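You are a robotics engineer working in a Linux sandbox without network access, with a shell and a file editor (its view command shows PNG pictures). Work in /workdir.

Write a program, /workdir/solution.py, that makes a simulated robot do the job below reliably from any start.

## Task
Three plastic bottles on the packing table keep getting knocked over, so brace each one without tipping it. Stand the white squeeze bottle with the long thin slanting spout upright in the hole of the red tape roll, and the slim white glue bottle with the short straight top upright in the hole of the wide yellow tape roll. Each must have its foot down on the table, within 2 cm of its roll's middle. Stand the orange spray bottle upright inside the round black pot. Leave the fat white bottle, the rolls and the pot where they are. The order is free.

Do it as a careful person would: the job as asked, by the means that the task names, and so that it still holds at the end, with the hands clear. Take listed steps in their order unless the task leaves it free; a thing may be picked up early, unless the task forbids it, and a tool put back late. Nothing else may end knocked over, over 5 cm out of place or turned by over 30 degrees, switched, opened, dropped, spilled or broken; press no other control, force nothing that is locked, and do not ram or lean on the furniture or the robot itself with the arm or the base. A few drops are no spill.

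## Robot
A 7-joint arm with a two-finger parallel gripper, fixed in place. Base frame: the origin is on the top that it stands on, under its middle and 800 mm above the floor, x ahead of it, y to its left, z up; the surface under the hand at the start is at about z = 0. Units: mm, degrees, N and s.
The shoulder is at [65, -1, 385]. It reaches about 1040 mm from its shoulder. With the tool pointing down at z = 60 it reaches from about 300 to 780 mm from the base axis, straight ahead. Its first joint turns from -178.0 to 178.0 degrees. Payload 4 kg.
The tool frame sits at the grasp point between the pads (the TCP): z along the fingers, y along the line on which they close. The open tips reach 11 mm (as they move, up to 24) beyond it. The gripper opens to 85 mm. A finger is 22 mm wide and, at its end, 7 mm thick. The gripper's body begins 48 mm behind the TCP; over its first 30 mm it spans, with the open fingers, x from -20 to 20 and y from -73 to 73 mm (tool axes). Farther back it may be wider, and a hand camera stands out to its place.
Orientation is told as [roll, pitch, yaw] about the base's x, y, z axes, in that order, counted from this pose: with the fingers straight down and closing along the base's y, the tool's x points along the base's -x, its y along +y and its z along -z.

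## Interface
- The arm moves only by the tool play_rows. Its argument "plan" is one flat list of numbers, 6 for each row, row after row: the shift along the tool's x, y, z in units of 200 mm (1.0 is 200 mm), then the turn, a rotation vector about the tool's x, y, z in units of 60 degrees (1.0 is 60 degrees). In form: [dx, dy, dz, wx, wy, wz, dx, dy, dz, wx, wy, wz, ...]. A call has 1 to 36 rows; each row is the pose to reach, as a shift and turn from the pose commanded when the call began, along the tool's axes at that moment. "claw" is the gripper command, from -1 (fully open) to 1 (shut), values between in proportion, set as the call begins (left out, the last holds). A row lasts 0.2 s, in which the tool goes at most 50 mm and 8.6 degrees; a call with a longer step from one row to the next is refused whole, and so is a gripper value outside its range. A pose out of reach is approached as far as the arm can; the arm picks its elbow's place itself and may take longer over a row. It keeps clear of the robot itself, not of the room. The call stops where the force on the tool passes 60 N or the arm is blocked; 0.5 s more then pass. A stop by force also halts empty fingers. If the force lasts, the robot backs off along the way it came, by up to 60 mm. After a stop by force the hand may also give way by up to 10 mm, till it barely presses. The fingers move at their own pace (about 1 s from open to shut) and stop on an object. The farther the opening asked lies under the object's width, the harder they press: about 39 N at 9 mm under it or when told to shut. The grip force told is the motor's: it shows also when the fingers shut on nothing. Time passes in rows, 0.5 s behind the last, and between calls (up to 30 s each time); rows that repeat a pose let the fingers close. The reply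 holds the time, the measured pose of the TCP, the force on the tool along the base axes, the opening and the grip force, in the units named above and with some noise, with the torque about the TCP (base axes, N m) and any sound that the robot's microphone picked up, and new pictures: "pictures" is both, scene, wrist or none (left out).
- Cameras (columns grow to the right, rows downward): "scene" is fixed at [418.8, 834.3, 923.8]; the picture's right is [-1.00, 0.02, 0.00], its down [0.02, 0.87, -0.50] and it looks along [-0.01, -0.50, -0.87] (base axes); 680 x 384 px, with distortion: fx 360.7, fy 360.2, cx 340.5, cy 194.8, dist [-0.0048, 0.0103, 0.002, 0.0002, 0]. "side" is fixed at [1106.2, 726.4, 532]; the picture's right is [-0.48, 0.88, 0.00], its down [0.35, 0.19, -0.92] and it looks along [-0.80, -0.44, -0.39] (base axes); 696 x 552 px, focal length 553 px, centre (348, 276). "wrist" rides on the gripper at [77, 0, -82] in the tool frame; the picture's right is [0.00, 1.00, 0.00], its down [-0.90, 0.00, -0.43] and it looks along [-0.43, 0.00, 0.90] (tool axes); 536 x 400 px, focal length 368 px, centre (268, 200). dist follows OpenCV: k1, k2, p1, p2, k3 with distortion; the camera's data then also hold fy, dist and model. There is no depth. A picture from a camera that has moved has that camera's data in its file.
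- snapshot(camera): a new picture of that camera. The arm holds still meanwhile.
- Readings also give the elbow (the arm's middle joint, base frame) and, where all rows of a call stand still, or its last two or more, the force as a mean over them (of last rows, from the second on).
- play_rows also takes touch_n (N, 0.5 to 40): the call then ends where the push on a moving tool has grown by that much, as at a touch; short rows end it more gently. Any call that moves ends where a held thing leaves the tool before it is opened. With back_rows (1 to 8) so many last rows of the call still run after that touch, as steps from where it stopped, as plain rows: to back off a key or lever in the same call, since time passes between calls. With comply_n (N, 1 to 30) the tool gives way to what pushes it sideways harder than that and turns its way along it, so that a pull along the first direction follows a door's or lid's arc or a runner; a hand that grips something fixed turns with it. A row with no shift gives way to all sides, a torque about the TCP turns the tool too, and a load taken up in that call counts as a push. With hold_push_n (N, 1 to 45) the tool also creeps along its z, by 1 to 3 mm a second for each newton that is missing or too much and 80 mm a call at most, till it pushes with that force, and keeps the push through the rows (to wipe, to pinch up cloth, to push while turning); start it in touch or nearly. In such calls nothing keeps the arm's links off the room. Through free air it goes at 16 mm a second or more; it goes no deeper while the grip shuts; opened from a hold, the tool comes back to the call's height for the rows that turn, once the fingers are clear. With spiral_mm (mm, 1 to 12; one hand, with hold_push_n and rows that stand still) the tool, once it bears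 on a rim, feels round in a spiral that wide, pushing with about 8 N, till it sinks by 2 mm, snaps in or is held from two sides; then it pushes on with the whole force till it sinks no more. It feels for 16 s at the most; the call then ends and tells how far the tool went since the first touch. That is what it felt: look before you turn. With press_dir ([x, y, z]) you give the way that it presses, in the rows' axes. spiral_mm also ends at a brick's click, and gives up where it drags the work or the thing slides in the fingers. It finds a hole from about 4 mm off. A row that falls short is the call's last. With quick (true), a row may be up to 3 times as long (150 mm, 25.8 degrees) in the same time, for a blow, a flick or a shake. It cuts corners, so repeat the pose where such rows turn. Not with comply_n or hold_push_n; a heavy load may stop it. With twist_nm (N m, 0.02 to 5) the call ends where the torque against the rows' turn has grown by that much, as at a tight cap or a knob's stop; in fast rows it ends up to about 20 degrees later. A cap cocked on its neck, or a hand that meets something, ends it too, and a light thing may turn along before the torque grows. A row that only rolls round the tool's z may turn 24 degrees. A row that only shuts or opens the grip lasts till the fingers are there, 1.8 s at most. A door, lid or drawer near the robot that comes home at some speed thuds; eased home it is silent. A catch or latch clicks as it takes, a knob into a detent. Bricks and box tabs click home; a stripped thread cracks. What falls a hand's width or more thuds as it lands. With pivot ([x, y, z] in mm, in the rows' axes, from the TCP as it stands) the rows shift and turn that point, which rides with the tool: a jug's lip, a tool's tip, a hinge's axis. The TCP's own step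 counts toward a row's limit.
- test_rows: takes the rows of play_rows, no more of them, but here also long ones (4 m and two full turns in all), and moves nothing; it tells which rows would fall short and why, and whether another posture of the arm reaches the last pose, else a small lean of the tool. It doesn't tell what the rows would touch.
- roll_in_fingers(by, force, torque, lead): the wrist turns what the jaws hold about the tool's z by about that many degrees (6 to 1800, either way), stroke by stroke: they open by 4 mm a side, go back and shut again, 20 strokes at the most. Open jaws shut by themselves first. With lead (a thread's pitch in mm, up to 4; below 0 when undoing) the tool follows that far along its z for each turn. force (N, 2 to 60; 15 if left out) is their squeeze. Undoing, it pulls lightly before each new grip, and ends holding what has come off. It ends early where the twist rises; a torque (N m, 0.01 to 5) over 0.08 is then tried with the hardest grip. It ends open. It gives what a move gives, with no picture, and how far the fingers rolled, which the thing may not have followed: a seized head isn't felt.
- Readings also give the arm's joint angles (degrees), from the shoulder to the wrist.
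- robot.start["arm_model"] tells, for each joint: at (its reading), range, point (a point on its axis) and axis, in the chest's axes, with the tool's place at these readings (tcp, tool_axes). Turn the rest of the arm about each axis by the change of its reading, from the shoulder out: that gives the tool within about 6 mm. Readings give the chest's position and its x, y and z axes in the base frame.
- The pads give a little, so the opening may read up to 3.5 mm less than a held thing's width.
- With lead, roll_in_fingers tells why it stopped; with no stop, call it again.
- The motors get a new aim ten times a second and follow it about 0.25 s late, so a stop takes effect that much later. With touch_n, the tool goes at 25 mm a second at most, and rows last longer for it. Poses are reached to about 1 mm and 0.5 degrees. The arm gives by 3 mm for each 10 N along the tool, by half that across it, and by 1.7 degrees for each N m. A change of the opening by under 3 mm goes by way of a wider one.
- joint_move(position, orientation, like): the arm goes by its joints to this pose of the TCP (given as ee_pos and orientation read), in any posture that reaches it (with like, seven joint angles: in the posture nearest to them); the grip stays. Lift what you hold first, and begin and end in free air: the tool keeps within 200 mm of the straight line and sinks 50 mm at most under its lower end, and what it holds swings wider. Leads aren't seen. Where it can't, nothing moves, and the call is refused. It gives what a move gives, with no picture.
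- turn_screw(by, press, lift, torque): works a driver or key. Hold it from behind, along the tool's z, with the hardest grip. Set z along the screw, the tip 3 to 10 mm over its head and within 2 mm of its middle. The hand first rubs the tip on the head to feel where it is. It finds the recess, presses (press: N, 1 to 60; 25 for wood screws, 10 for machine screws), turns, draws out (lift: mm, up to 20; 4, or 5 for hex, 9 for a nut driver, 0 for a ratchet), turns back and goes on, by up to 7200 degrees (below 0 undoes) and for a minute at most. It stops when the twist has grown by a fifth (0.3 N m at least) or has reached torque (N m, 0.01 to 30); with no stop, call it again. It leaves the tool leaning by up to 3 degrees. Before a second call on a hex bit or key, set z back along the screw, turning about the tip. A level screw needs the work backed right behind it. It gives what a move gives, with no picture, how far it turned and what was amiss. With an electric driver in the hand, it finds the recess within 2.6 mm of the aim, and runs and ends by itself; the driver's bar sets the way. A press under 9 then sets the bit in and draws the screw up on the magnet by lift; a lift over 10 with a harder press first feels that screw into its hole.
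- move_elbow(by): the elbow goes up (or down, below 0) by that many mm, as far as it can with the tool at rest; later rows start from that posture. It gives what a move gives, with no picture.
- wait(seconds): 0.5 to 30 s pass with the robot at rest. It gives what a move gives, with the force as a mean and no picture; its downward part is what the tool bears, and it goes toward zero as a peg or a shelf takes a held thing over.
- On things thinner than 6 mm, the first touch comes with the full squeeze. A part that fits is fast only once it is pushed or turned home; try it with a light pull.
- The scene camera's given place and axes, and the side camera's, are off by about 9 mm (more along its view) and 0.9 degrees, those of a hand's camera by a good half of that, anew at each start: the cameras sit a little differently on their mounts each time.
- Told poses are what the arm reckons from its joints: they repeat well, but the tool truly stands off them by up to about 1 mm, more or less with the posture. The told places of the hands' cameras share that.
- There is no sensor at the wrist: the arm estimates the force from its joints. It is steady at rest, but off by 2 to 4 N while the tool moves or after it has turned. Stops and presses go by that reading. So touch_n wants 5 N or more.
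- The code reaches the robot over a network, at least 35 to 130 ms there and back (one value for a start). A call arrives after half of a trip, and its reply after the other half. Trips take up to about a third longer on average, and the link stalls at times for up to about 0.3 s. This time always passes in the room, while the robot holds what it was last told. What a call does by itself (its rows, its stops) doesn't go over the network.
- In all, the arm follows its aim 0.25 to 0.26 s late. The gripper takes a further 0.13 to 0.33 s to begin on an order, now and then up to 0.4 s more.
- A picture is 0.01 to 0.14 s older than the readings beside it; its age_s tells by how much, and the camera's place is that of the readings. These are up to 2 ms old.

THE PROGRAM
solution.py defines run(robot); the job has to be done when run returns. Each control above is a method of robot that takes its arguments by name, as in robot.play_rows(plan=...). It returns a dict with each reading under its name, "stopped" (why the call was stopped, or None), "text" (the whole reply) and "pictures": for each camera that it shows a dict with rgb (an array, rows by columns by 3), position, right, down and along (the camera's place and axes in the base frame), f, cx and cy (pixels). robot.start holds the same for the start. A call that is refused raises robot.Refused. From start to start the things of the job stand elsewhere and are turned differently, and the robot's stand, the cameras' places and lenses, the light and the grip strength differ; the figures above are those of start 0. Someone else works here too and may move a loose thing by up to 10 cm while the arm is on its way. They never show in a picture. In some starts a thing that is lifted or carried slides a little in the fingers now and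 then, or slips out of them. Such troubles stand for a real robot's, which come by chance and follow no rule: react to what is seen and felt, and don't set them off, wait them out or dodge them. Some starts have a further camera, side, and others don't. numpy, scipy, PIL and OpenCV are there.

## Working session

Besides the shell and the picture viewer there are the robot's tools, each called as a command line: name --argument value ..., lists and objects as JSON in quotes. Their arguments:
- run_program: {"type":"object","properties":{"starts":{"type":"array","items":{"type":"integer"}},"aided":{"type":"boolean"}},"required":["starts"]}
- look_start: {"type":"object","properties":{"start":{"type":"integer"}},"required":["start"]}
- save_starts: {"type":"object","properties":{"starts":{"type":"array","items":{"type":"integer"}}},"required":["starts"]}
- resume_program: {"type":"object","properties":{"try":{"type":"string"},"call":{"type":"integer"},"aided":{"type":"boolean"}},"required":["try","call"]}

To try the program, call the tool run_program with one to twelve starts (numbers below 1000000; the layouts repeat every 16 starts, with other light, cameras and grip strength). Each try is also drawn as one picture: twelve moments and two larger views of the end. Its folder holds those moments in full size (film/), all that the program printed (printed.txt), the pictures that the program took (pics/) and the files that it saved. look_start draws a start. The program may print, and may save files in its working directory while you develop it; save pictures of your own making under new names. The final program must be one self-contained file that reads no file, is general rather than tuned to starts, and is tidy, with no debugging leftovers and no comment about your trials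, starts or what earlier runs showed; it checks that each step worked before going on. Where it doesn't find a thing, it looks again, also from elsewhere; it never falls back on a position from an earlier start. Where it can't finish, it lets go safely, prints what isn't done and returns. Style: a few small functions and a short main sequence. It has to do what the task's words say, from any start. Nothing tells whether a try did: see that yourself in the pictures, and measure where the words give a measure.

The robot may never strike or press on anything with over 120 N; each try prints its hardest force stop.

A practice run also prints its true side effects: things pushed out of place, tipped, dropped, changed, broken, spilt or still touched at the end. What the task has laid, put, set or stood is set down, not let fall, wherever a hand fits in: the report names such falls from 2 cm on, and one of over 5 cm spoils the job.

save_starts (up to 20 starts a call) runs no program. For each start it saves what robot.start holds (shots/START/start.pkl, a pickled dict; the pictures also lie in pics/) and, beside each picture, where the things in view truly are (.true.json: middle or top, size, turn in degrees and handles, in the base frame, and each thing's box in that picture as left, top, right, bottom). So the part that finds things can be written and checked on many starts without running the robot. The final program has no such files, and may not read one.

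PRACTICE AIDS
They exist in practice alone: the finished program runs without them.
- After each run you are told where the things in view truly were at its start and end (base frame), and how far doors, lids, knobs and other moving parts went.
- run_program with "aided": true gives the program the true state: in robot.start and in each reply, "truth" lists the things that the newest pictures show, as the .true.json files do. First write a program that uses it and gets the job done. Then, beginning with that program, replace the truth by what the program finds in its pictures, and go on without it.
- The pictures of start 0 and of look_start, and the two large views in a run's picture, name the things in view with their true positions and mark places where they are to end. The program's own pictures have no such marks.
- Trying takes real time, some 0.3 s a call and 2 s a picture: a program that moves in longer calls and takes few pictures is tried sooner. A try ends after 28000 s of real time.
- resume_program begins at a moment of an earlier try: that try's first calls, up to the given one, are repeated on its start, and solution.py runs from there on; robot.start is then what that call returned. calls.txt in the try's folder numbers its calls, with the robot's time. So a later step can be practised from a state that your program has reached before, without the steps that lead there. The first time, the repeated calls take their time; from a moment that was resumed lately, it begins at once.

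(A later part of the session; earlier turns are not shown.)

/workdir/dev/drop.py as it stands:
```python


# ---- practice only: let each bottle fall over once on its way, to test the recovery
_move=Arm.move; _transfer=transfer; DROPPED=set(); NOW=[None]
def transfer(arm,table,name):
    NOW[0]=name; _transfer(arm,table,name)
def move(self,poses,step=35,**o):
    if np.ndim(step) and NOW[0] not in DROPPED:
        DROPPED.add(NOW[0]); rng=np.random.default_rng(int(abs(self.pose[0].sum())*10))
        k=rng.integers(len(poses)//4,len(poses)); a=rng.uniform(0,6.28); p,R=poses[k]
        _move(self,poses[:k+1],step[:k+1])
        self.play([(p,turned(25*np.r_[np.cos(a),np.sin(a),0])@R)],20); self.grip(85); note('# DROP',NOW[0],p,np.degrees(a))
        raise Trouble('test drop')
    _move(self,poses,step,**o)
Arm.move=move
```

```bash
cd /workdir/dev; ls; wc -l p[1-9]_*.py spy.py drop.py; cat p1_shapes.py p2_see.py
```

```text
aided.py
base.py
drop.py
ed.py
ev.py
exp1.py
held.sh
lay.py
lib.py
mont.py
mounts.pkl
old
p1_shapes.py
p2_see.py
p3_plan.py
p4_arm.py
p5_table.py
p6_job.py
spy.py
t1.py
t10.py
t11.py
t12.py
t13.py
t14.py
t15.py
t16.py
t17.py
t18.py
t2.py
t3.py
t4.py
t5.py
t6.py
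t7.py
t8.py
t9.py
util.py
  169 p1_shapes.py
  231 p2_see.py
  259 p3_plan.py
   98 p4_arm.py
  120 p5_table.py
  115 p6_job.py
   41 spy.py
   15 drop.py
 1048 total
"""Stand three bottles upright in their holders: two tape rolls and a pot.

Things are found by fitting their outlines to pictures of the wrist camera.
A thing's place is [x, y, z, yaw, lean, spin]: the middle of its foot, its turn
about the vertical, its lean that way, and its turn about its own axis. The tool's
pose is (position, axes). Units are mm and degrees; pixels are complex numbers.
"""
from collections import namedtuple
from contextlib import contextmanager, suppress
from functools import cached_property
from itertools import cycle, product

import cv2
import numpy as np
from scipy import ndimage
from scipy.spatial.transform import Rotation, Slerp


# ---------------------------------------------------------------- shapes

def ring(z, radius, across=None):
    angle = np.linspace(0, 2 * np.pi, 32, endpoint=False)
    return np.c_[radius * np.cos(angle), (across or radius) * np.sin(angle), np.full(32, z)]


def lathe(*rings):
    """Convex parts between successive rings (z, radius[, radius across])."""
    return [np.vstack([ring(*low), ring(*high)]) for low, high in zip(rings, rings[1:])]


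def slab(half, *corners):
    """A convex part with these (x, z) corners, reaching `half` to either side."""
    return [np.array([(x, y, z) for x, z in corners for y in (-half, half)], float)]


def box(xs, ys, zs):
    return [np.array([(x, y, z) for x in xs for y in ys for z in zs], float)]


SHAPES = {
    "squeeze bottle": lathe((0, 28), (84, 28), (110, 13), (116, 13)) + lathe((116, 16), (130, 16))
    + slab(2.5, (-3, 130), (3, 130), (3, 162), (-3, 164))
    + slab(2.5, (3, 162), (-3, 164), (20, 179), (21, 173))
    + slab(2.5, (20, 179), (21, 173), (68, 183), (67, 188)),
    "glue bottle": lathe((0, 30), (98, 30), (116, 12), (135, 12)),
    "spray bottle": lathe((0, 41, 26), (80, 41, 26), (140, 13.5), (163, 13.5))
    + lathe((163, 16.5), (180, 16.5))
    + slab(6, (37, 156), (45, 156), (46, 172), (39, 200), (30, 200))
    + slab(11, (44, 201), (44, 224), (-27, 222), (-41, 190), (-36, 180))
    + box((44, 58), (-8, 8), (207, 223)),
    "squeeze body": lathe((0, 28), (84, 28), (108, 15), (130, 16)),
    "spray body": lathe((0, 41, 26), (80, 41, 26), (140, 14), (180, 16)),
    "fat bottle": lathe((0, 47), (128, 47), (165, 19), (172, 19)) + lathe((172, 22), (190, 22)),
    "red roll": lathe((0, 49.3), (48, 49.3)),
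    "yellow roll": lathe((0, 54.6), (50, 54.6)),
    "pot": lathe((0, 53), (100, 64)),
    "coder": box((-108, -8), (-25, 25), (0, 25)) + box((-90, -45), (-20, 20), (25, 105))
    + box((-105, -12), (-24, 24), (105, 203)) + box((-12, 110), (-20, 20), (110, 150)),
    "tray": [part for side in (-1, 1) for k in range(-2, 2) for part in
             box((123 * side, 135 * side), (100 * k, 100 * k + 100), (0, 115))
             + box((67.5 * k, 67.5 * k + 67.5), (188 * side, 200 * side), (0, 115))],
    "stand": [box((x, x + 30), (-140, 200), [105])[0] for x in range(-80, 130, 30)]
    + [ring(z, 35)[::4] + (-58, 167, 0) for z in range(100, 700, 20)]
    + [ring(z, 60)[::4] + (60, 0, 0) for z in range(100, 460, 20)],
}
PADS = [box((-10.6, 9.2), (42.4 * side, 50.4 * side), (-24, 10.3))[0] for side in (-1, 1)]
WHITE, DARK, RED, ORANGE, YELLOW, BLUE, OTHER, ANY = 1, 2, 4, 8, 16, 32, 64, 127
COLOURS = {"red roll": RED, "yellow roll": YELLOW, "pot": DARK, "spray bottle": ORANGE,
           "spray body": ORANGE, "coder": DARK, "tray": BLUE}
# Above these heights lies the part that tells a bottle from others and shows how it is turned.
TOPS = {"squeeze bottle": 140, "spray bottle": 183}
# Stand-ins without that part, for a first search that need not try every turn.
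ROUGH = {"squeeze bottle": "squeeze body", "spray bottle": "spray body"}
YAWS = np.arange(0, 360, 12)
ROUGH_YAWS = {"spray bottle": YAWS[:15:2], "tray": YAWS[:15], "coder": YAWS}
HOLES = {"red roll": 41, "yellow roll": 41, "pot": 55}


def filled(parts, hole=0):
    """Points about 6 mm apart on all lines between the corners of each part."""
    lines = [np.linspace(part[:, None], part[None], int(np.ptp(part, axis=0).max() / 4) + 2)
             for part in parts]
    points = np.vstack([line.reshape(-1, 3) for line in lines])
    points = points[np.hypot(points[:, 0], points[:, 1]) >= hole]
    return points[np.unique((points / 6).round() @ (1, 1e3, 1e6), return_index=True)[1]]


CLOUDS = {name: filled(parts, HOLES.get(name, 0)) for name, parts in SHAPES.items()}
UP = np.array([0, 0, 1.0])


def turned(vector):
    return cv2.Rodrigues(np.radians(vector))[0]


def rotation(place):
    return turned(place[3] * UP) @ turned((0, place[4], 0)) @ turned(place[5] * UP)


def placed(points, place):
    return points @ rotation(place).T + place[:3]


def standing(spot, yaw=0):
    return np.r_[spot[:3], yaw, 0.0, 0.0]


def leaning(name, spot, yaw, lean):
    """The place of a bottle that touches the ground and has its middle over the spot."""
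    place = np.r_[0.0, 0, 0, yaw, lean, 90]
    place[:3] = spot - np.r_[placed(60 * UP, place)[:2], placed(CLOUDS[name], place)[:, 2].min()]
    return place


def cloud(things, without=()):
    return np.vstack([placed(CLOUDS[name], place) for name, place in things.items()
                      if name not in without])


def grid(*ranges):
    return np.stack(np.meshgrid(*ranges, indexing="ij"), axis=-1).astype(float)


def square(reach, step):
    """Level shifts of up to `reach` each way."""
    line = np.arange(-reach, reach + 1, step)
    return grid(line, line, [0]).reshape(-1, 3)


CELL = 10
TABLE = grid(np.arange(-400, 1200, CELL), np.arange(-1000, 1200, CELL), [0])[:, :, 0]


def cell(points):
    index = np.round((points[..., :2] - TABLE[0, 0, :2]) / CELL).astype(int)
    return tuple(index[..., k].clip(0, TABLE.shape[k] - 1) for k in (0, 1))


def relief(points):
    """Height of the highest point over each cell of the table."""
    heights = np.zeros(TABLE.shape[:2])
    np.maximum.at(heights, cell(points), points[:, 2])
    return heights


def hand_links(opening):
    """One half of hand and wrist in tool axes, as rounded bars.

    Each row is: y and z of one end, y and z of the other, radius, least and greatest x.
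    """
    y = opening / 2
    z = np.sqrt(57.5 ** 2 - (y - 5.5) ** 2) - 44
    knuckle = 1.25 * z - 87.6
    return np.array([
        [y + 3.5, z + 8, y + 3.5, z - 26, 3.5, -11, 11], [y + 9, z - 5, y + 9, z - 30, 4.5, -9, 9],
        [y + 8, z - 30, y + 26, z - 40, 6, -14, 14], [y + 26, z - 40, 62, knuckle, 6, -14, 14],
        [y + 8, z - 33, 13, -78, 6.5, -20, 20], [62, knuckle, 30, -84, 7, -14, 14],
        [0, -68, 10, -85, 20, -20, 20], [0, -95, 22, -90, 18, -22, 22],
        [0, -103, 5, -103, 19, -58, 0], [0, -103, 5, -103, 19, 62, 98],
        [0, -120, 1, -120, 14, 0, 70], [0, -130, 0, -280, 38, -38, 38],
        [0, -300, 0, -320, 90, -48, 48]])


def hand_parts(links):
    return [np.vstack([box((x0, x1), (side * y - r, side * y + r), (z - r, z + r))[0]
                       for y, z in ((y0, z0), (y1, z1))])
            for y0, z0, y1, z1, r, x0, x1 in links for side in (-1, 1)]


# ---------------------------------------------------------------- seeing

def colour_classes(rgb):
    hue, saturation, value = cv2.split(cv2.cvtColor(rgb, cv2.COLOR_RGB2HSV))
    chroma = saturation * value
    tests = {RED: ((hue < 11) | (hue > 340)) & (saturation > 0.4) & (chroma > 30),
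             ORANGE: (hue < 42) & (saturation > 0.45) & (chroma > 40),
             YELLOW: (hue > 38) & (hue < 72) & (saturation > 0.27) & (chroma > 25),
             BLUE: (hue > 190) & (hue < 245) & (saturation > 0.5) & (chroma > 25),
             WHITE: (saturation < 0.27) & (value > 105),
             WHITE | DARK: (saturation < 0.2) & (value > 75),
             DARK: (value <= 105) & ((chroma < 9) | (abs(hue - 140) > 50))}
    return np.select(list(tests.values()), list(tests), OTHER).astype(np.uint8)


def read(image, pixels):
    rows, columns = image.shape[:2]
    return image[pixels.imag.clip(0, rows - 1).astype(int), pixels.real.clip(0, columns - 1).astype(int)]


class View:
    """A wrist picture. `mount` corrects the camera's told place: a shift and a turn."""

    def __init__(self, picture, tool, opening, mount):
        self.picture, self.tool, self.opening, self.mount = picture, tool, opening, mount
        self.told = np.column_stack([picture[key] for key in ("right", "down", "along")])
        rgb = cv2.GaussianBlur(picture["rgb"].astype(np.float32), (0, 0), 0.8)
        down, right = np.gradient(rgb, axis=(0, 1))
        self.slope = right + 1j * down
        doubled, energy = (self.slope ** 2).mean(2), (abs(self.slope) ** 2).mean(2)
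        self.edges = ndimage.gaussian_filter(doubled, 1.5) / (ndimage.gaussian_filter(energy, 1.5) + 3)
        self.colours = np.pad(colour_classes(rgb)[2:-2, 2:-2], 2)

    @cached_property
    def usable(self):
        """The pixels that the fingers do not hide."""
        fingers = self.silhouette(self.on_tool(hand_parts(hand_links(self.opening)[:5])))[0]
        return (self.colours > 0) & (cv2.dilate(fingers, np.ones((9, 9))) == 0)

    def on_tool(self, parts):
        return [self.tool[0] + part @ self.tool[1].T for part in parts]

    def local(self, points):
        origin = self.picture["position"] + self.told @ self.mount[:3]
        return (points - origin) @ (self.told @ turned(self.mount[3:]))

    def project(self, points):
        x, y, z = np.moveaxis(self.local(points), -1, 0)
        return (x + 1j * y) * (self.picture["f"] / z.clip(1)) + complex(self.picture["cx"], self.picture["cy"])

    def silhouette(self, parts):
        """The mask that the parts cover, and the corners round each part in turn."""
        mask, hulls = np.zeros_like(self.colours), []
        for part in parts:
            if self.local(part)[:, 2].min() > 10:
                pixels = self.project(part).view(float).reshape(-1, 2)
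                hull = cv2.convexHull(pixels.astype(np.float32), returnPoints=False)[:, 0]
                cv2.fillConvexPoly(mask, pixels[hull].astype(np.int32), 1)
                hulls.append(part[np.r_[hull, hull[0]]])
        return mask, hulls

    def outline(self, parts, spacing=5):
        """Points on the outline of the parts, and its outward normals in the picture."""
        mask, hulls = self.silhouette(parts)
        points, normals = [np.zeros((0, 3))], [np.zeros(0, complex)]
        for hull in hulls:
            way = np.r_[0, np.linalg.norm(np.diff(hull, axis=0), axis=1).cumsum()]
            marks = np.arange(spacing / 2, way[-1], spacing)
            points.append(np.column_stack([np.interp(marks, way, axis) for axis in hull.T]))
            sides = np.diff(self.project(hull))[np.searchsorted(way, marks) - 1]
            normals.append(-1j * sides / abs(sides))
        points, normals = np.vstack(points), np.concatenate(normals)
        outer = read(mask * (self.colours > 0), self.project(points) + 2 * normals) == 0
        return points[outer], normals[outer]

    def visible_outline(self, name, place, heights):
        """Points, normals and inside colours of a thing's outline, less what the relief hides."""
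        points, normals = self.outline([placed(part, place) for part in SHAPES[name]], 12 if name == "tray" else 5)
        rays = np.linspace(points, self.picture["position"], 70)[2:]
        seen = (heights[cell(rays)] <= rays[..., 2]).all(0)
        top = (points[seen] - place[:3]) @ rotation(place)[:, 2] > TOPS.get(name, np.inf)
        return points[seen], normals[seen], np.where(top, ANY, COLOURS.get(name, WHITE))

    def shows(self, point, margin):
        x, y, z = self.local(point)
        half = np.array([self.picture["cx"], self.picture["cy"]]) * z / self.picture["f"]
        return z > 0 and (np.abs([x, y]) < half + margin).all()

    def agreement(self, pixels, normals, colour):
        """Up to 1 where an edge runs along the outline with this colour inside it."""
        along = (read(self.edges, pixels) * normals.conj() ** 2).real
        return along * (read(self.colours, pixels - 2 * normals) & colour > 0)

    def white_at(self, points):
        """For each row of points, whether at least half of it is white."""
        return (read(self.colours, self.project(points)) & WHITE > 0).mean(1, keepdims=True) >= 0.5

    def nearest_edges(self, points, normals, colour, reach):
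        """The likeliest edge within `reach` pixels across the outline, and a weight for it."""
        steps = np.arange(-reach, reach + 0.1, 0.5)
        pixels = self.project(points)[:, None] + steps * normals[:, None]
        at = [pixels.imag - 0.5, pixels.real - 0.5]
        slopes = np.array([ndimage.map_coordinates(self.slope[..., k], at, order=1) for k in range(3)])
        strength = np.linalg.norm((slopes * normals.conj()[:, None]).real, axis=0)
        strength = ndimage.gaussian_filter1d(strength, 1, axis=1)
        merit = strength / (strength + 4) * np.exp(-(steps / reach) ** 2)
        merit *= strength == ndimage.maximum_filter1d(strength, 3, axis=1, mode="constant", cval=1e3)
        merit *= read(self.colours, pixels - 1.5 * normals[:, None]) & np.c_[colour] > 0
        return pixels[np.arange(len(pixels)), merit.argmax(1)], merit.max(1)


def likeness(views, name, place, heights, shifts=np.zeros((1, 3))):
    """How well the pictures show the thing at `place` plus each shift, from 0 to 1."""
    total, count = np.zeros((len(shifts), 2)), np.array([60, 20])
    for view in views:
        if view.shows(place[:3] + 60 * UP, 150):
            points, normals, colours = view.visible_outline(name, place, heights)
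            pixels = view.project(points + shifts[:, None])
            usable, body_or_top = read(view.usable, pixels), np.eye(2)[1 * (colours == ANY)]
            agreement = view.agreement(pixels, normals, colours) * usable
            if name not in COLOURS:
                agreement *= view.white_at(placed(np.linspace(40 * UP, 115 * UP, 8), place) + shifts[:, None])
            total, count = total + agreement @ body_or_top, count + usable @ body_or_top
    body, top = (total / count).clip(0).T
    return np.sqrt(body * top) if name in TOPS else body


def best_first(pairs):
    return sorted(pairs, key=lambda pair: -pair[0])


def best_around(views, name, places, heights, reach, step):
    """The best (likeness, place) within reach of each place, best first."""
    shifts, found = square(reach, step), []
    for place in places:
        values = likeness(views, name, place, heights, shifts)
        found.append((values.max(), place + standing(shifts[values.argmax()])))
    return best_first(found)


def coloured_spots(views, name, spots):
    """The spots that have the thing's colour nearby in most of the pictures."""
    probes = spots[:, None] + square(48, 12) + (0, 0, 45)
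    seen = np.array([read(view.colours * view.usable, view.project(probes)) for view in views])
    votes = (seen & COLOURS.get(name, WHITE) > 0).sum(0)
    return spots[(votes > 0.5 * (seen > 0).sum(0)).any(1)]


def settle(views, name, place, heights):
    """The best upright (likeness, place) close to a rough place."""
    yaws = YAWS if name in TOPS else place[3] + np.array([0, -4, 4])
    return best_around(views, name, [standing(place, yaw) for yaw in yaws], heights, 15, 3)[0]


def search(views, name, spots, heights):
    """Likely (likeness, place) pairs for a thing that stands within 50 mm of the spots."""
    rough = [standing(spot, yaw) for spot in spots for yaw in ROUGH_YAWS.get(name, [0])]
    best = best_around(views, ROUGH.get(name, name), rough, 0 * heights, 49, 7)[:6]
    return [settle(views, name, place, heights) for _, place in best]


def search_fallen(views, name, spots, heights, leans=(90,)):
    """Likely (likeness, place) pairs for a bottle that leans or lies near the spots."""
    body, found = ROUGH.get(name, name), []
    rough = [leaning(body, spot, yaw, lean) for spot in spots for yaw in YAWS for lean in leans]
    nudges = grid([0], [0], (-6, 0, 6), (-4, 0, 4), (-5, 0, 5), [0]).reshape(-1, 6)
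    for _, place in best_around(views, body, rough, 0 * heights, 49, 7)[:10]:
        for scale in (1, 1, 0.4):
            place = best_around(views, body, place + scale * nudges, heights, 8, 2)[0][1]
        found.append(best_around(views, name, [np.r_[place[:5], spin] for spin in YAWS + 6], heights, 4, 2)[0])
    return found


def still_there(view, name, place, heights):
    """Whether one close picture shows the thing within a few mm of its place."""
    points, normals, colours = view.visible_outline(name, place, heights)
    pixels = view.project(points + square(5, 1)[:, None])
    usable = read(view.usable, pixels)
    agreeing = view.agreement(pixels, normals, colours) * usable
    return (agreeing.sum(1) > 0.3 * (usable.sum(1) + 5)).any()


def robust_step(residuals, values, spread):
    """One Gauss-Newton step on `values` (changed in place) that discounts outliers."""
    errors, weights = residuals()
    slopes = []
    for array, k in values:
        array[k] += 0.01
        slopes.append((residuals()[0] - errors) / 0.01)
        array[k] -= 0.01
    slopes, step = np.array(slopes), np.zeros(len(values))
    for _ in range(8):
        weighted = slopes * weights / (1 + ((errors + step @ slopes) / spread) ** 2)
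        step = -np.linalg.solve(weighted @ slopes.T + 0.1 * np.eye(len(step)), weighted @ errors)
    for (array, k), change in zip(values, step):
        array[k] += change


def refine(views, things, names, calibrate=False):
    """Draw the things' outlines onto the pictures' edges; if asked, also by moving the camera."""
    values = [(things[name], k) for name in names for k in (range(6) if things[name][4] else (0, 1, 3))]
    values += [(views[0].mount, k) for k in range(6) if calibrate]
    heights = {name: relief(cloud(things, [name])) for name in names}
    for reach in (7, 5, 3, 3):
        matches = []
        for view in views:
            for name in names:
                points, normals, colours = view.visible_outline(name, things[name], heights[name])
                pixels, weights = view.nearest_edges(points, normals, colours, reach)
                own = (points - things[name][:3]) @ rotation(things[name])
                matches.append((view, own, things[name], normals, pixels, weights * read(view.usable, pixels)))
            if calibrate:
                points, normals = view.outline(view.on_tool(PADS))
                matches.append((view, points, np.zeros(6), normals, *view.nearest_edges(points, normals, ANY, reach)))

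        def residuals():
            return np.hstack([[((view.project(placed(own, place)) - pixels) * normals.conj()).real, weights]
                              for view, own, place, normals, pixels, weights in matches if weights.any()])
        robust_step(residuals, values, reach / 4)


def locate_camera(views):
    """Shift the camera until the open fingers lie where the pictures show them."""
    line = np.arange(-15, 16)
    shifts, total = grid(line, line, line).reshape(-1, 3), 0
    for view in views:
        points, normals = view.outline(view.on_tool(PADS), 4)
        total = total + view.agreement(view.project(points - (shifts @ view.told.T)[:, None]), normals, ANY).sum(1)
    views[0].mount[:3] += shifts[total.argmax()]
```

```bash
cd /workdir/dev; cat p3_plan.py p4_arm.py
```

```text
# ---------------------------------------------------------------- planning

SHOULDER = np.array([60.0, 0, 385])
UPPER_ARM, FOREARM, HAND = 420.8, 314.4, 309.5
BACK_OFF, TRAVEL_HEIGHT = 90, 370

# How the fingers hold a bottle: the height over its foot, how far beyond the TCP its axis
# lies, the opening on the way in and out, the width held, the tool's lean from the bottle's
# axis, the height to carry it at, and how far it may slide down and still be in the hand.
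Hold = namedtuple("Hold", "height depth opening width tilt lift sag", defaults=(30, 18))
HOLDS = {
    "squeeze bottle": [Hold(125, 14, 48, 31, tilt, 95, 55) for tilt in (45, 55, 64, 67, 70)],
    "glue bottle": [Hold(76, 5, 85, 59, tilt, 85) for tilt in (45, 52, 59, 66, 73)],
    "spray bottle": [Hold(208, depth, 85, 23, tilt, 42) for tilt in (30, 42, 54, 66, 76) for depth in (6, 16)],
}
RIGHTING_HOLDS = {name: [Hold(*hold, tilt) for hold in holds for tilt in (45, 58, 66, 74, 82, 90)] for name, holds in {
    "squeeze bottle": [(123, 12, 48, 31), (70, 8, 74, 55), (45, 8, 74, 55)],
    "glue bottle": [(126, 12, 44, 23), (80, 8, 78, 59), (50, 8, 78, 59)],
    "spray bottle": [(148, 12, 44, 27), (206, 6, 70, 23)]}.items()}


def azimuth(points):
    return np.degrees(np.arctan2(points[..., 1], points[..., 0] - SHOULDER[0]))


def apart(a, b):
    return np.linalg.norm(a[..., :2] - b[..., :2], axis=-1)


def wrapped(angle, period=360):
    return (angle + period / 2) % period - period / 2


def tool_axes(heading, tilt, side=0):
    """The tool leans from straight down toward `heading`, with the camera on top."""
    angles = np.stack(np.broadcast_arrays(heading, side, -tilt), -1)
    return Rotation.from_euler("ZXY", angles, degrees=True).as_matrix() * (1, -1, -1)


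def tool_angles(axes):
    heading, side, back = Rotation.from_matrix(axes * (1, -1, -1)).as_euler("ZXY", degrees=True)
    return heading, -back, side


def holding(foot, heading, hold):
    """The tool's pose when it holds a bottle whose foot is there."""
    axes = tool_axes(heading, hold.tilt)
    return foot[..., :3] + hold.height * UP - hold.depth * axes[..., 2], axes


def backed(pose, distance=BACK_OFF):
    return pose[0] - distance * pose[1][:, 2], pose[1]


def raised(pose):
    return np.r_[pose[0][:2], max(pose[0][2], TRAVEL_HEIGHT)], pose[1]


def stacked(poses):
    return map(np.array, zip(*poses))


def posture(position, axes):
    """Joint angles with the elbow up, and whether they are comfortably within range."""
    wrist = position - HAND * axes[..., 2]
    out, up = apart(wrist, SHOULDER), wrist[..., 2] - SHOULDER[2]
    span = np.hypot(out, up).clip(200, 730)
    elbow = np.degrees(np.arccos((span ** 2 - UPPER_ARM ** 2 - FOREARM ** 2) / (2 * UPPER_ARM * FOREARM)))
    lean = np.degrees(np.arctan2(out, up) - np.arcsin(FOREARM * np.sin(np.radians(elbow)) / span))
    forearm = Rotation.from_euler("yz", np.stack([lean + elbow, azimuth(wrist)], -1), degrees=True)
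    roll, bend, spin = (forearm.inv() * Rotation.from_matrix(axes * (-1, -1, 1))).as_euler("ZYZ", degrees=True).T
    joints = np.stack([azimuth(wrist), lean, 0 * lean, elbow, -roll, bend, -spin], -1)
    return joints, (out > 275) & (span < 722) & (abs(azimuth(wrist)) < 103) & (bend < 110)


def clearance(points, pose, opening):
    """The least distance from the hand to the points, up to 30 mm."""
    local = (points - pose[0]) @ pose[1]
    local[:, 1] = abs(local[:, 1])
    local = local[(local[:, 0] > -90) & (local[:, 1] < 105) & (local[:, 2] < 55)]
    links = hand_links(opening)[:, None]
    offset, bar = local[:, 1:] - links[..., :2], links[..., 2:4] - links[..., :2]
    share = ((offset * bar).sum(-1) / (bar * bar).sum(-1)).clip(0, 1)
    beside = np.linalg.norm(offset - share[..., None] * bar, axis=-1) - links[..., 4]
    over = np.maximum(links[..., 5] - local[:, 0], local[:, 0] - links[..., 6])
    return np.hypot(beside.clip(0), over.clip(0)).min(initial=30)


def lowest(pose, hold):
    """The height of the hand's lowest point while it opens and closes."""
    corners = np.vstack(hand_parts(hand_links(hold.opening)) + hand_parts(hand_links(hold.width)))
    return pose[0][2] + (corners @ pose[1][2]).min()


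def best_heading(obstacles, name, place, hold, swung=None):
    """(cost, heading) of the hand's best way to a bottle at this place.

    A swing is a heading counted from the azimuth. With `swung`, the hand already holds
    the bottle at that swing and is to leave it there.
    """
    picking = swung is None
    obstacles = obstacles[(obstacles[:, 2] > hold.height - 60) & (apart(obstacles, place) < 500)]
    options = [(np.inf, 0)]
    for swing in range(-135, 136, 3 if picking else 9):
        heading = azimuth(place) + swing
        pose = holding(place, heading, hold)
        askew = abs(wrapped(heading - place[3], 180)) if picking and name == "spray bottle" else 0
        if askew > 55 or not all(posture(*p)[1] for p in (pose, backed(pose), raised(backed(pose)))):
            continue
        way = [backed(pose, distance) for distance in (0, 20, 50, BACK_OFF)]
        above = [(p + rise * UP, axes) for p, axes in way[::3] for rise in (35, 70)]
        room = min(clearance(obstacles, p, hold.opening) for p in way + above)
        own = min(clearance(placed(CLOUDS[name], place), p, hold.opening) for p in way) if picking else 30
        if room > 2 and own > 1:
            options.append((60 / room + 25 / own + abs(swing - (swung or 0) / 2) / 60 + (askew / 15) ** 2, heading))
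    return min(options)


def plan_grasp(things, name, goal):
    """The hold and the two headings that leave the hand most room, or None."""
    obstacles, plans = cloud(things, [name]), []
    for hold in HOLDS[name]:
        pick_cost, pick = best_heading(obstacles, name, things[name], hold)
        put_cost, put = best_heading(obstacles, name, goal, hold, pick - azimuth(things[name]))
        plans.append((pick_cost + put_cost + hold.tilt / 30 + hold.depth / 8, hold, pick, put))
    cost, *plan = min(plans)
    return plan if cost < np.inf else None


def righting(place, spin, hold, turn):
    """Poses from the grasp of a fallen bottle until it is upright and turned by `turn`."""
    position, axes = holding(np.zeros(3), spin, hold)
    upright = np.r_[placed(45 * UP, place)[:2], place[2] + 5, place[3] + turn, 0, place[5]]
    return [(placed(position, stage), rotation(stage) @ axes) for stage in np.linspace(place, upright, 7)]


def plan_righting(things, name, ground):
    """The hold and the poses that set a fallen bottle upright with most room, or None."""
    place, obstacles, plans = things[name], cloud(things, [name]), []
    for hold, spin in product(RIGHTING_HOLDS[name], range(0, 360, 15)):
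        grasp = righting(place, spin, hold, 0)[0]
        if grasp[1][2, 2] > -0.3 or hold.height > TOPS.get(name, np.inf) and spin % 180:
            continue
        way_in = [raised(backed(grasp))] + [backed(grasp, distance) for distance in (BACK_OFF, 50, 20, 0)]
        own = min(clearance(placed(CLOUDS[name], place), pose, hold.opening) for pose in way_in)
        under = min(lowest(pose, hold) for pose in (grasp, holding(ground, 0, hold))) - ground[2]
        for turn in range(-90, 91, 30) if own > 1 and under > 3 else ():
            way = righting(place, spin, hold, turn)
            if posture(*stacked(way_in + way))[1].all() and wrist_for(way_in + way)[1]:
                room = min(clearance(obstacles, pose, hold.opening) for pose in way_in + way)
                awkward = hold.tilt / 15 + abs(turn) / 90 + 8 * abs(grasp[1][2, 1])
                plans += [(60 / room + 15 / own + 15 / under + awkward, hold, way)] if room > 2 else []
    return min(plans, key=lambda plan: plan[0])[1:] if plans else None


def underside(name, hold):
    """The lowest points of hand and bottle together, from the bottle's foot at heading 0."""
    position, axes = holding(np.zeros(3), 0, hold)
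    hand = position + filled(hand_parts(hand_links(hold.width))) @ axes.T
    points = np.vstack([hand] + [placed(CLOUDS[name], standing(-hold.sag * UP, yaw)) for yaw in (0, 180)])
    points = points[points[:, 2].argsort()]
    return points[np.unique((points[:, :2] / 20).round(), axis=0, return_index=True)[1]]


def cheapest_path(costs, start, end):
    """Indices of the cheapest way through a three-dimensional array of costs."""
    steps = grid(*[(-1, 0, 1)] * 3).astype(int)
    lengths = np.linalg.norm(steps, axis=-1)
    costs = np.pad(costs, 1, constant_values=1e9)
    total, before = np.full(costs.shape, 1e9), None
    total[tuple(end + 1)] = 0
    while not np.array_equal(total, before):
        total, before = np.minimum(total, ndimage.grey_erosion(total, structure=-lengths) + costs), total
    path = [start + 1]
    while total[tuple(path[-1])] > 0:
        options = path[-1] + steps.reshape(-1, 3)
        path.append(options[(total[tuple(options.T)] + lengths.ravel()).argmin()])
    return np.array(path) - 1


def plan_route(heights, bare, name, hold, start, end):
    """Poses that carry a bottle from start to end, both [x, y, z, heading] of the foot.

    The way stays low and over bare table where it can, and rises over the rest.
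    """
    ends = np.array([[*p[:2], wrapped(p[3] - azimuth(p))] for p in (start, end)])
    pitch = np.array([20, 20, 12])
    low, high = np.r_[ends[:, :2].min(0) - 200, -156], np.r_[ends[:, :2].max(0) + 200, 168]
    states = grid(*map(np.arange, low, high, pitch))
    feet, swings = states.reshape(-1, 3) * (1, 1, 0), states[..., 2].ravel()
    headings = azimuth(feet) + swings
    turns = Rotation.from_rotvec(np.outer(headings, UP), degrees=True).as_matrix()
    heights = ndimage.maximum_filter(heights, 5)
    lift = np.full(len(feet), hold.lift)
    for point in underside(name, hold):
        lift = np.maximum(lift, heights[cell(feet + turns @ point)] - point[2] + 15)
    joints, reachable = posture(*holding(feet + np.outer(lift, UP), headings, hold))
    costs = 4 * ~bare[cell(feet)] + lift / 100 + (joints[:, 5] < 20) + 500 * (~reachable | (lift > 290))
    path = cheapest_path(costs.reshape(states.shape[:3]), *np.round((ends - low) / pitch).astype(int))
    lift = lift.reshape(states.shape[:3])[tuple(np.pad(path, ((1, 1), (0, 0)), "edge").T)]
    way = np.vstack([ends[0], ndimage.gaussian_filter1d(low + path * pitch, 0.8, axis=0), ends[1]])
    feet = np.c_[way[:, :2], ndimage.grey_dilation(lift, structure=[-60, -30, 0, 0, 0, -30, -60])]
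    return list(zip(*holding(feet, azimuth(feet) + way[:, 2], hold)))


def paces(name, hold, route):
    """Row lengths along a route: brisk over rims, slow where the flat bottle goes broadside."""
    positions, axes = stacked(route[:1] + route)
    steps = np.diff(positions, axis=0)
    broadside = abs((steps * axes[1:, :, 1]).sum(1)) / (np.linalg.norm(steps, axis=1) + 0.1)
    low = positions[1:, 2] < holding(hold.lift * UP, 0, hold)[0][2] + 15
    return np.where(low, 1 / np.hypot(1 / 28, broadside / 14 * (name == "spray bottle")), 40)


def wrist_for(poses):
    """Joint angles for the first pose, and whether they leave the wrist travel for the others."""
    joints = posture(*stacked(poses))[0]
    rolls = np.unwrap(joints[:, [4, 6]], period=180, axis=0) - joints[0, [4, 6]]
    options = joints[0], wrapped(joints[0] * (1, 1, 1, 1, 1, -1, 1) + (0, 0, 0, 0, 180, 0, 180))
    travel = [max(abs(first[[4, 6]] + rolls).max(), 150) for first in options]
    return options[np.argmin(travel)], min(travel) < 168


def arc(start, end):
    """Poses from start to end that take the wrist round the first joint."""
    ends = []
    for position, axes in (start, end):
        wrist, (heading, *leans) = position - HAND * axes[:, 2], tool_angles(axes)
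        ends.append([azimuth(wrist), apart(wrist, SHOULDER), position[2], wrapped(heading - azimuth(wrist)), *leans])
    bearing, out, height, swing, *leans = np.linspace(*ends, 20)[1:].T
    axes = tool_axes(bearing + swing, *leans)
    positions = SHOULDER + out[:, None] * tool_axes(bearing, 0)[..., 0] + HAND * axes[..., 2]
    return list(zip(np.c_[positions[:, :2], height], axes))


def swung_in(pose):
    """The pose turned about the first joint until the arm is well clear of the robot's post."""
    turn = turned((0, 0, min(0, 70.0 - posture(*pose)[0][0])))
    return SHOULDER + turn @ (pose[0] - SHOULDER), turn @ pose[1]


def lookout(bearing, swing=0, tilt=45):
    """A high pose that overlooks the table toward this azimuth."""
    axes = tool_axes(bearing + swing, tilt)
    return placed(np.array([360, 0, 385]), standing(SHOULDER, bearing)) + HAND * axes[:, 2], axes


def viewpoints(point, bias):
    """Two poses above all things that look at the point, from either side of the swing `bias`."""
    swings, tilts = grid(np.arange(-130, 131, 10), np.arange(10, 71, 5)).reshape(-1, 2).T
    axes = tool_axes(azimuth(point) + swings, tilts)
    camera, sight = axes @ (77, 0, -82), axes @ (-0.36, 0, 0.93)
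    positions = point - camera + sight * (TRAVEL_HEIGHT + camera[:, 2:] - point[2]) / sight[:, 2:]
    joints, reachable = posture(positions, axes)
    costs = 2 * abs(tilts - 45) + (swings - bias) ** 2 / 300 + 1000 * (~reachable | (abs(joints).max(1) > 150))
    pairs = costs[:, None] + costs + 2 * abs(swings[:, None] - swings - 80)
    return [(positions[k], axes[k]) for k in np.unravel_index(pairs.argmin(), pairs.shape) if reachable[k]]


# ---------------------------------------------------------------- the arm

class Trouble(Exception):
    """A step did not work."""


def claw_for(opening):
    return 1 - 2 * opening / 85


class Arm:
    def __init__(self, robot):
        self.robot, self.reading, self.mount = robot, robot.start, np.zeros(6)

    @property
    def pose(self):
        turn = Rotation.from_euler("xyz", self.reading["orientation"], degrees=True)
        return np.array(self.reading["ee_pos"]), turn.as_matrix() * (-1, 1, -1)

    @property
    def opening(self):
        return self.reading["gripper_width"]

    def is_at(self, pose):
        return np.linalg.norm(self.pose[0] - pose[0]) < 8 and np.linalg.norm(self.pose[1] - pose[1]) < 0.07

    def play(self, poses, step, **options):
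        """Go through the poses at `step` mm a row, till the end or a stop."""
        positions, axes = stacked([self.pose, *poses])
        turns = Rotation.from_matrix(axes)
        spans = np.maximum(np.linalg.norm(np.diff(positions, axis=0), axis=1) / step,
                           np.degrees((turns[:-1].inv() * turns[1:]).magnitude()) / 7)
        clock = np.r_[0, np.cumsum(spans + 0.01)]
        ticks = np.linspace(0, clock[-1], int(clock[-1]) + 2)[1:]
        for batch in np.array_split(ticks, len(ticks) // 36 + 1):
            here, facing = self.pose
            shifts = (np.column_stack([np.interp(batch, clock, axis) for axis in positions.T]) - here) @ facing
            twists = (Rotation.from_matrix(facing.T) * Slerp(clock, turns)(batch)).as_rotvec(degrees=True)
            self.reading = self.robot.play_rows(plan=np.c_[shifts / 200, twists / 60].ravel().tolist(), **options)
            if self.reading["stopped"]:
                break

    def move(self, poses, step=35, **options):
        self.play(poses, step, **options)
        if not self.is_at(poses[-1]):
            raise Trouble((self.reading["stopped"] or "the hand did not arrive").split(";")[0])

    def rise(self):
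        if not self.is_at(raised(self.pose)):
            self.play([raised(self.pose)], 45)

    def swing_to(self, pose):
        if not self.is_at(pose):
            with suppress(self.robot.Refused):
                self.play(arc(self.pose, pose), 45)

    def jump(self, pose, joints):
        angles = Rotation.from_matrix(pose[1] * (-1, 1, -1)).as_euler("xyz", degrees=True)
        self.reading = self.robot.joint_move(position=pose[0].tolist(), orientation=angles.tolist(),
                                             like=np.r_[min(joints[0], 70), joints[1:]].tolist())

    def travel(self, pose, onward=()):
        """Take the empty hand over all things to a high pose, ready for the poses `onward`."""
        self.rise()
        joints = wrist_for([pose, *onward])[0]
        if joints[5] * self.reading["joint angles"][5] > 0:
            self.swing_to(pose)
        if not self.is_at(pose) or abs(joints - self.reading["joint angles"]).max() > 45:
            self.swing_to(swung_in(self.pose))
            try:
                self.jump(swung_in(pose), joints)
            except self.robot.Refused:
                between = swung_in(lookout(azimuth((self.pose[0] + pose[0]) / 2)))
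                self.jump(between, posture(*between)[0])
                self.jump(swung_in(pose), joints)
            self.swing_to(pose)
        if not self.is_at(pose):
            raise Trouble("the hand did not arrive")

    def grip(self, opening):
        self.reading = self.robot.play_rows(plan=[0] * 6, claw=claw_for(opening))

    def look(self):
        picture = self.robot.snapshot(camera="wrist")["pictures"]["wrist"]
        return View(picture, self.pose, self.opening, self.mount)

    def look_from(self, poses):
        """Views from those of the poses that the arm gets to."""
        views = []
        for pose in poses:
            with suppress(Trouble, self.robot.Refused):
                self.travel(pose)
                if self.opening < 83:
                    self.grip(85)
                views.append(self.look())
        return views
```

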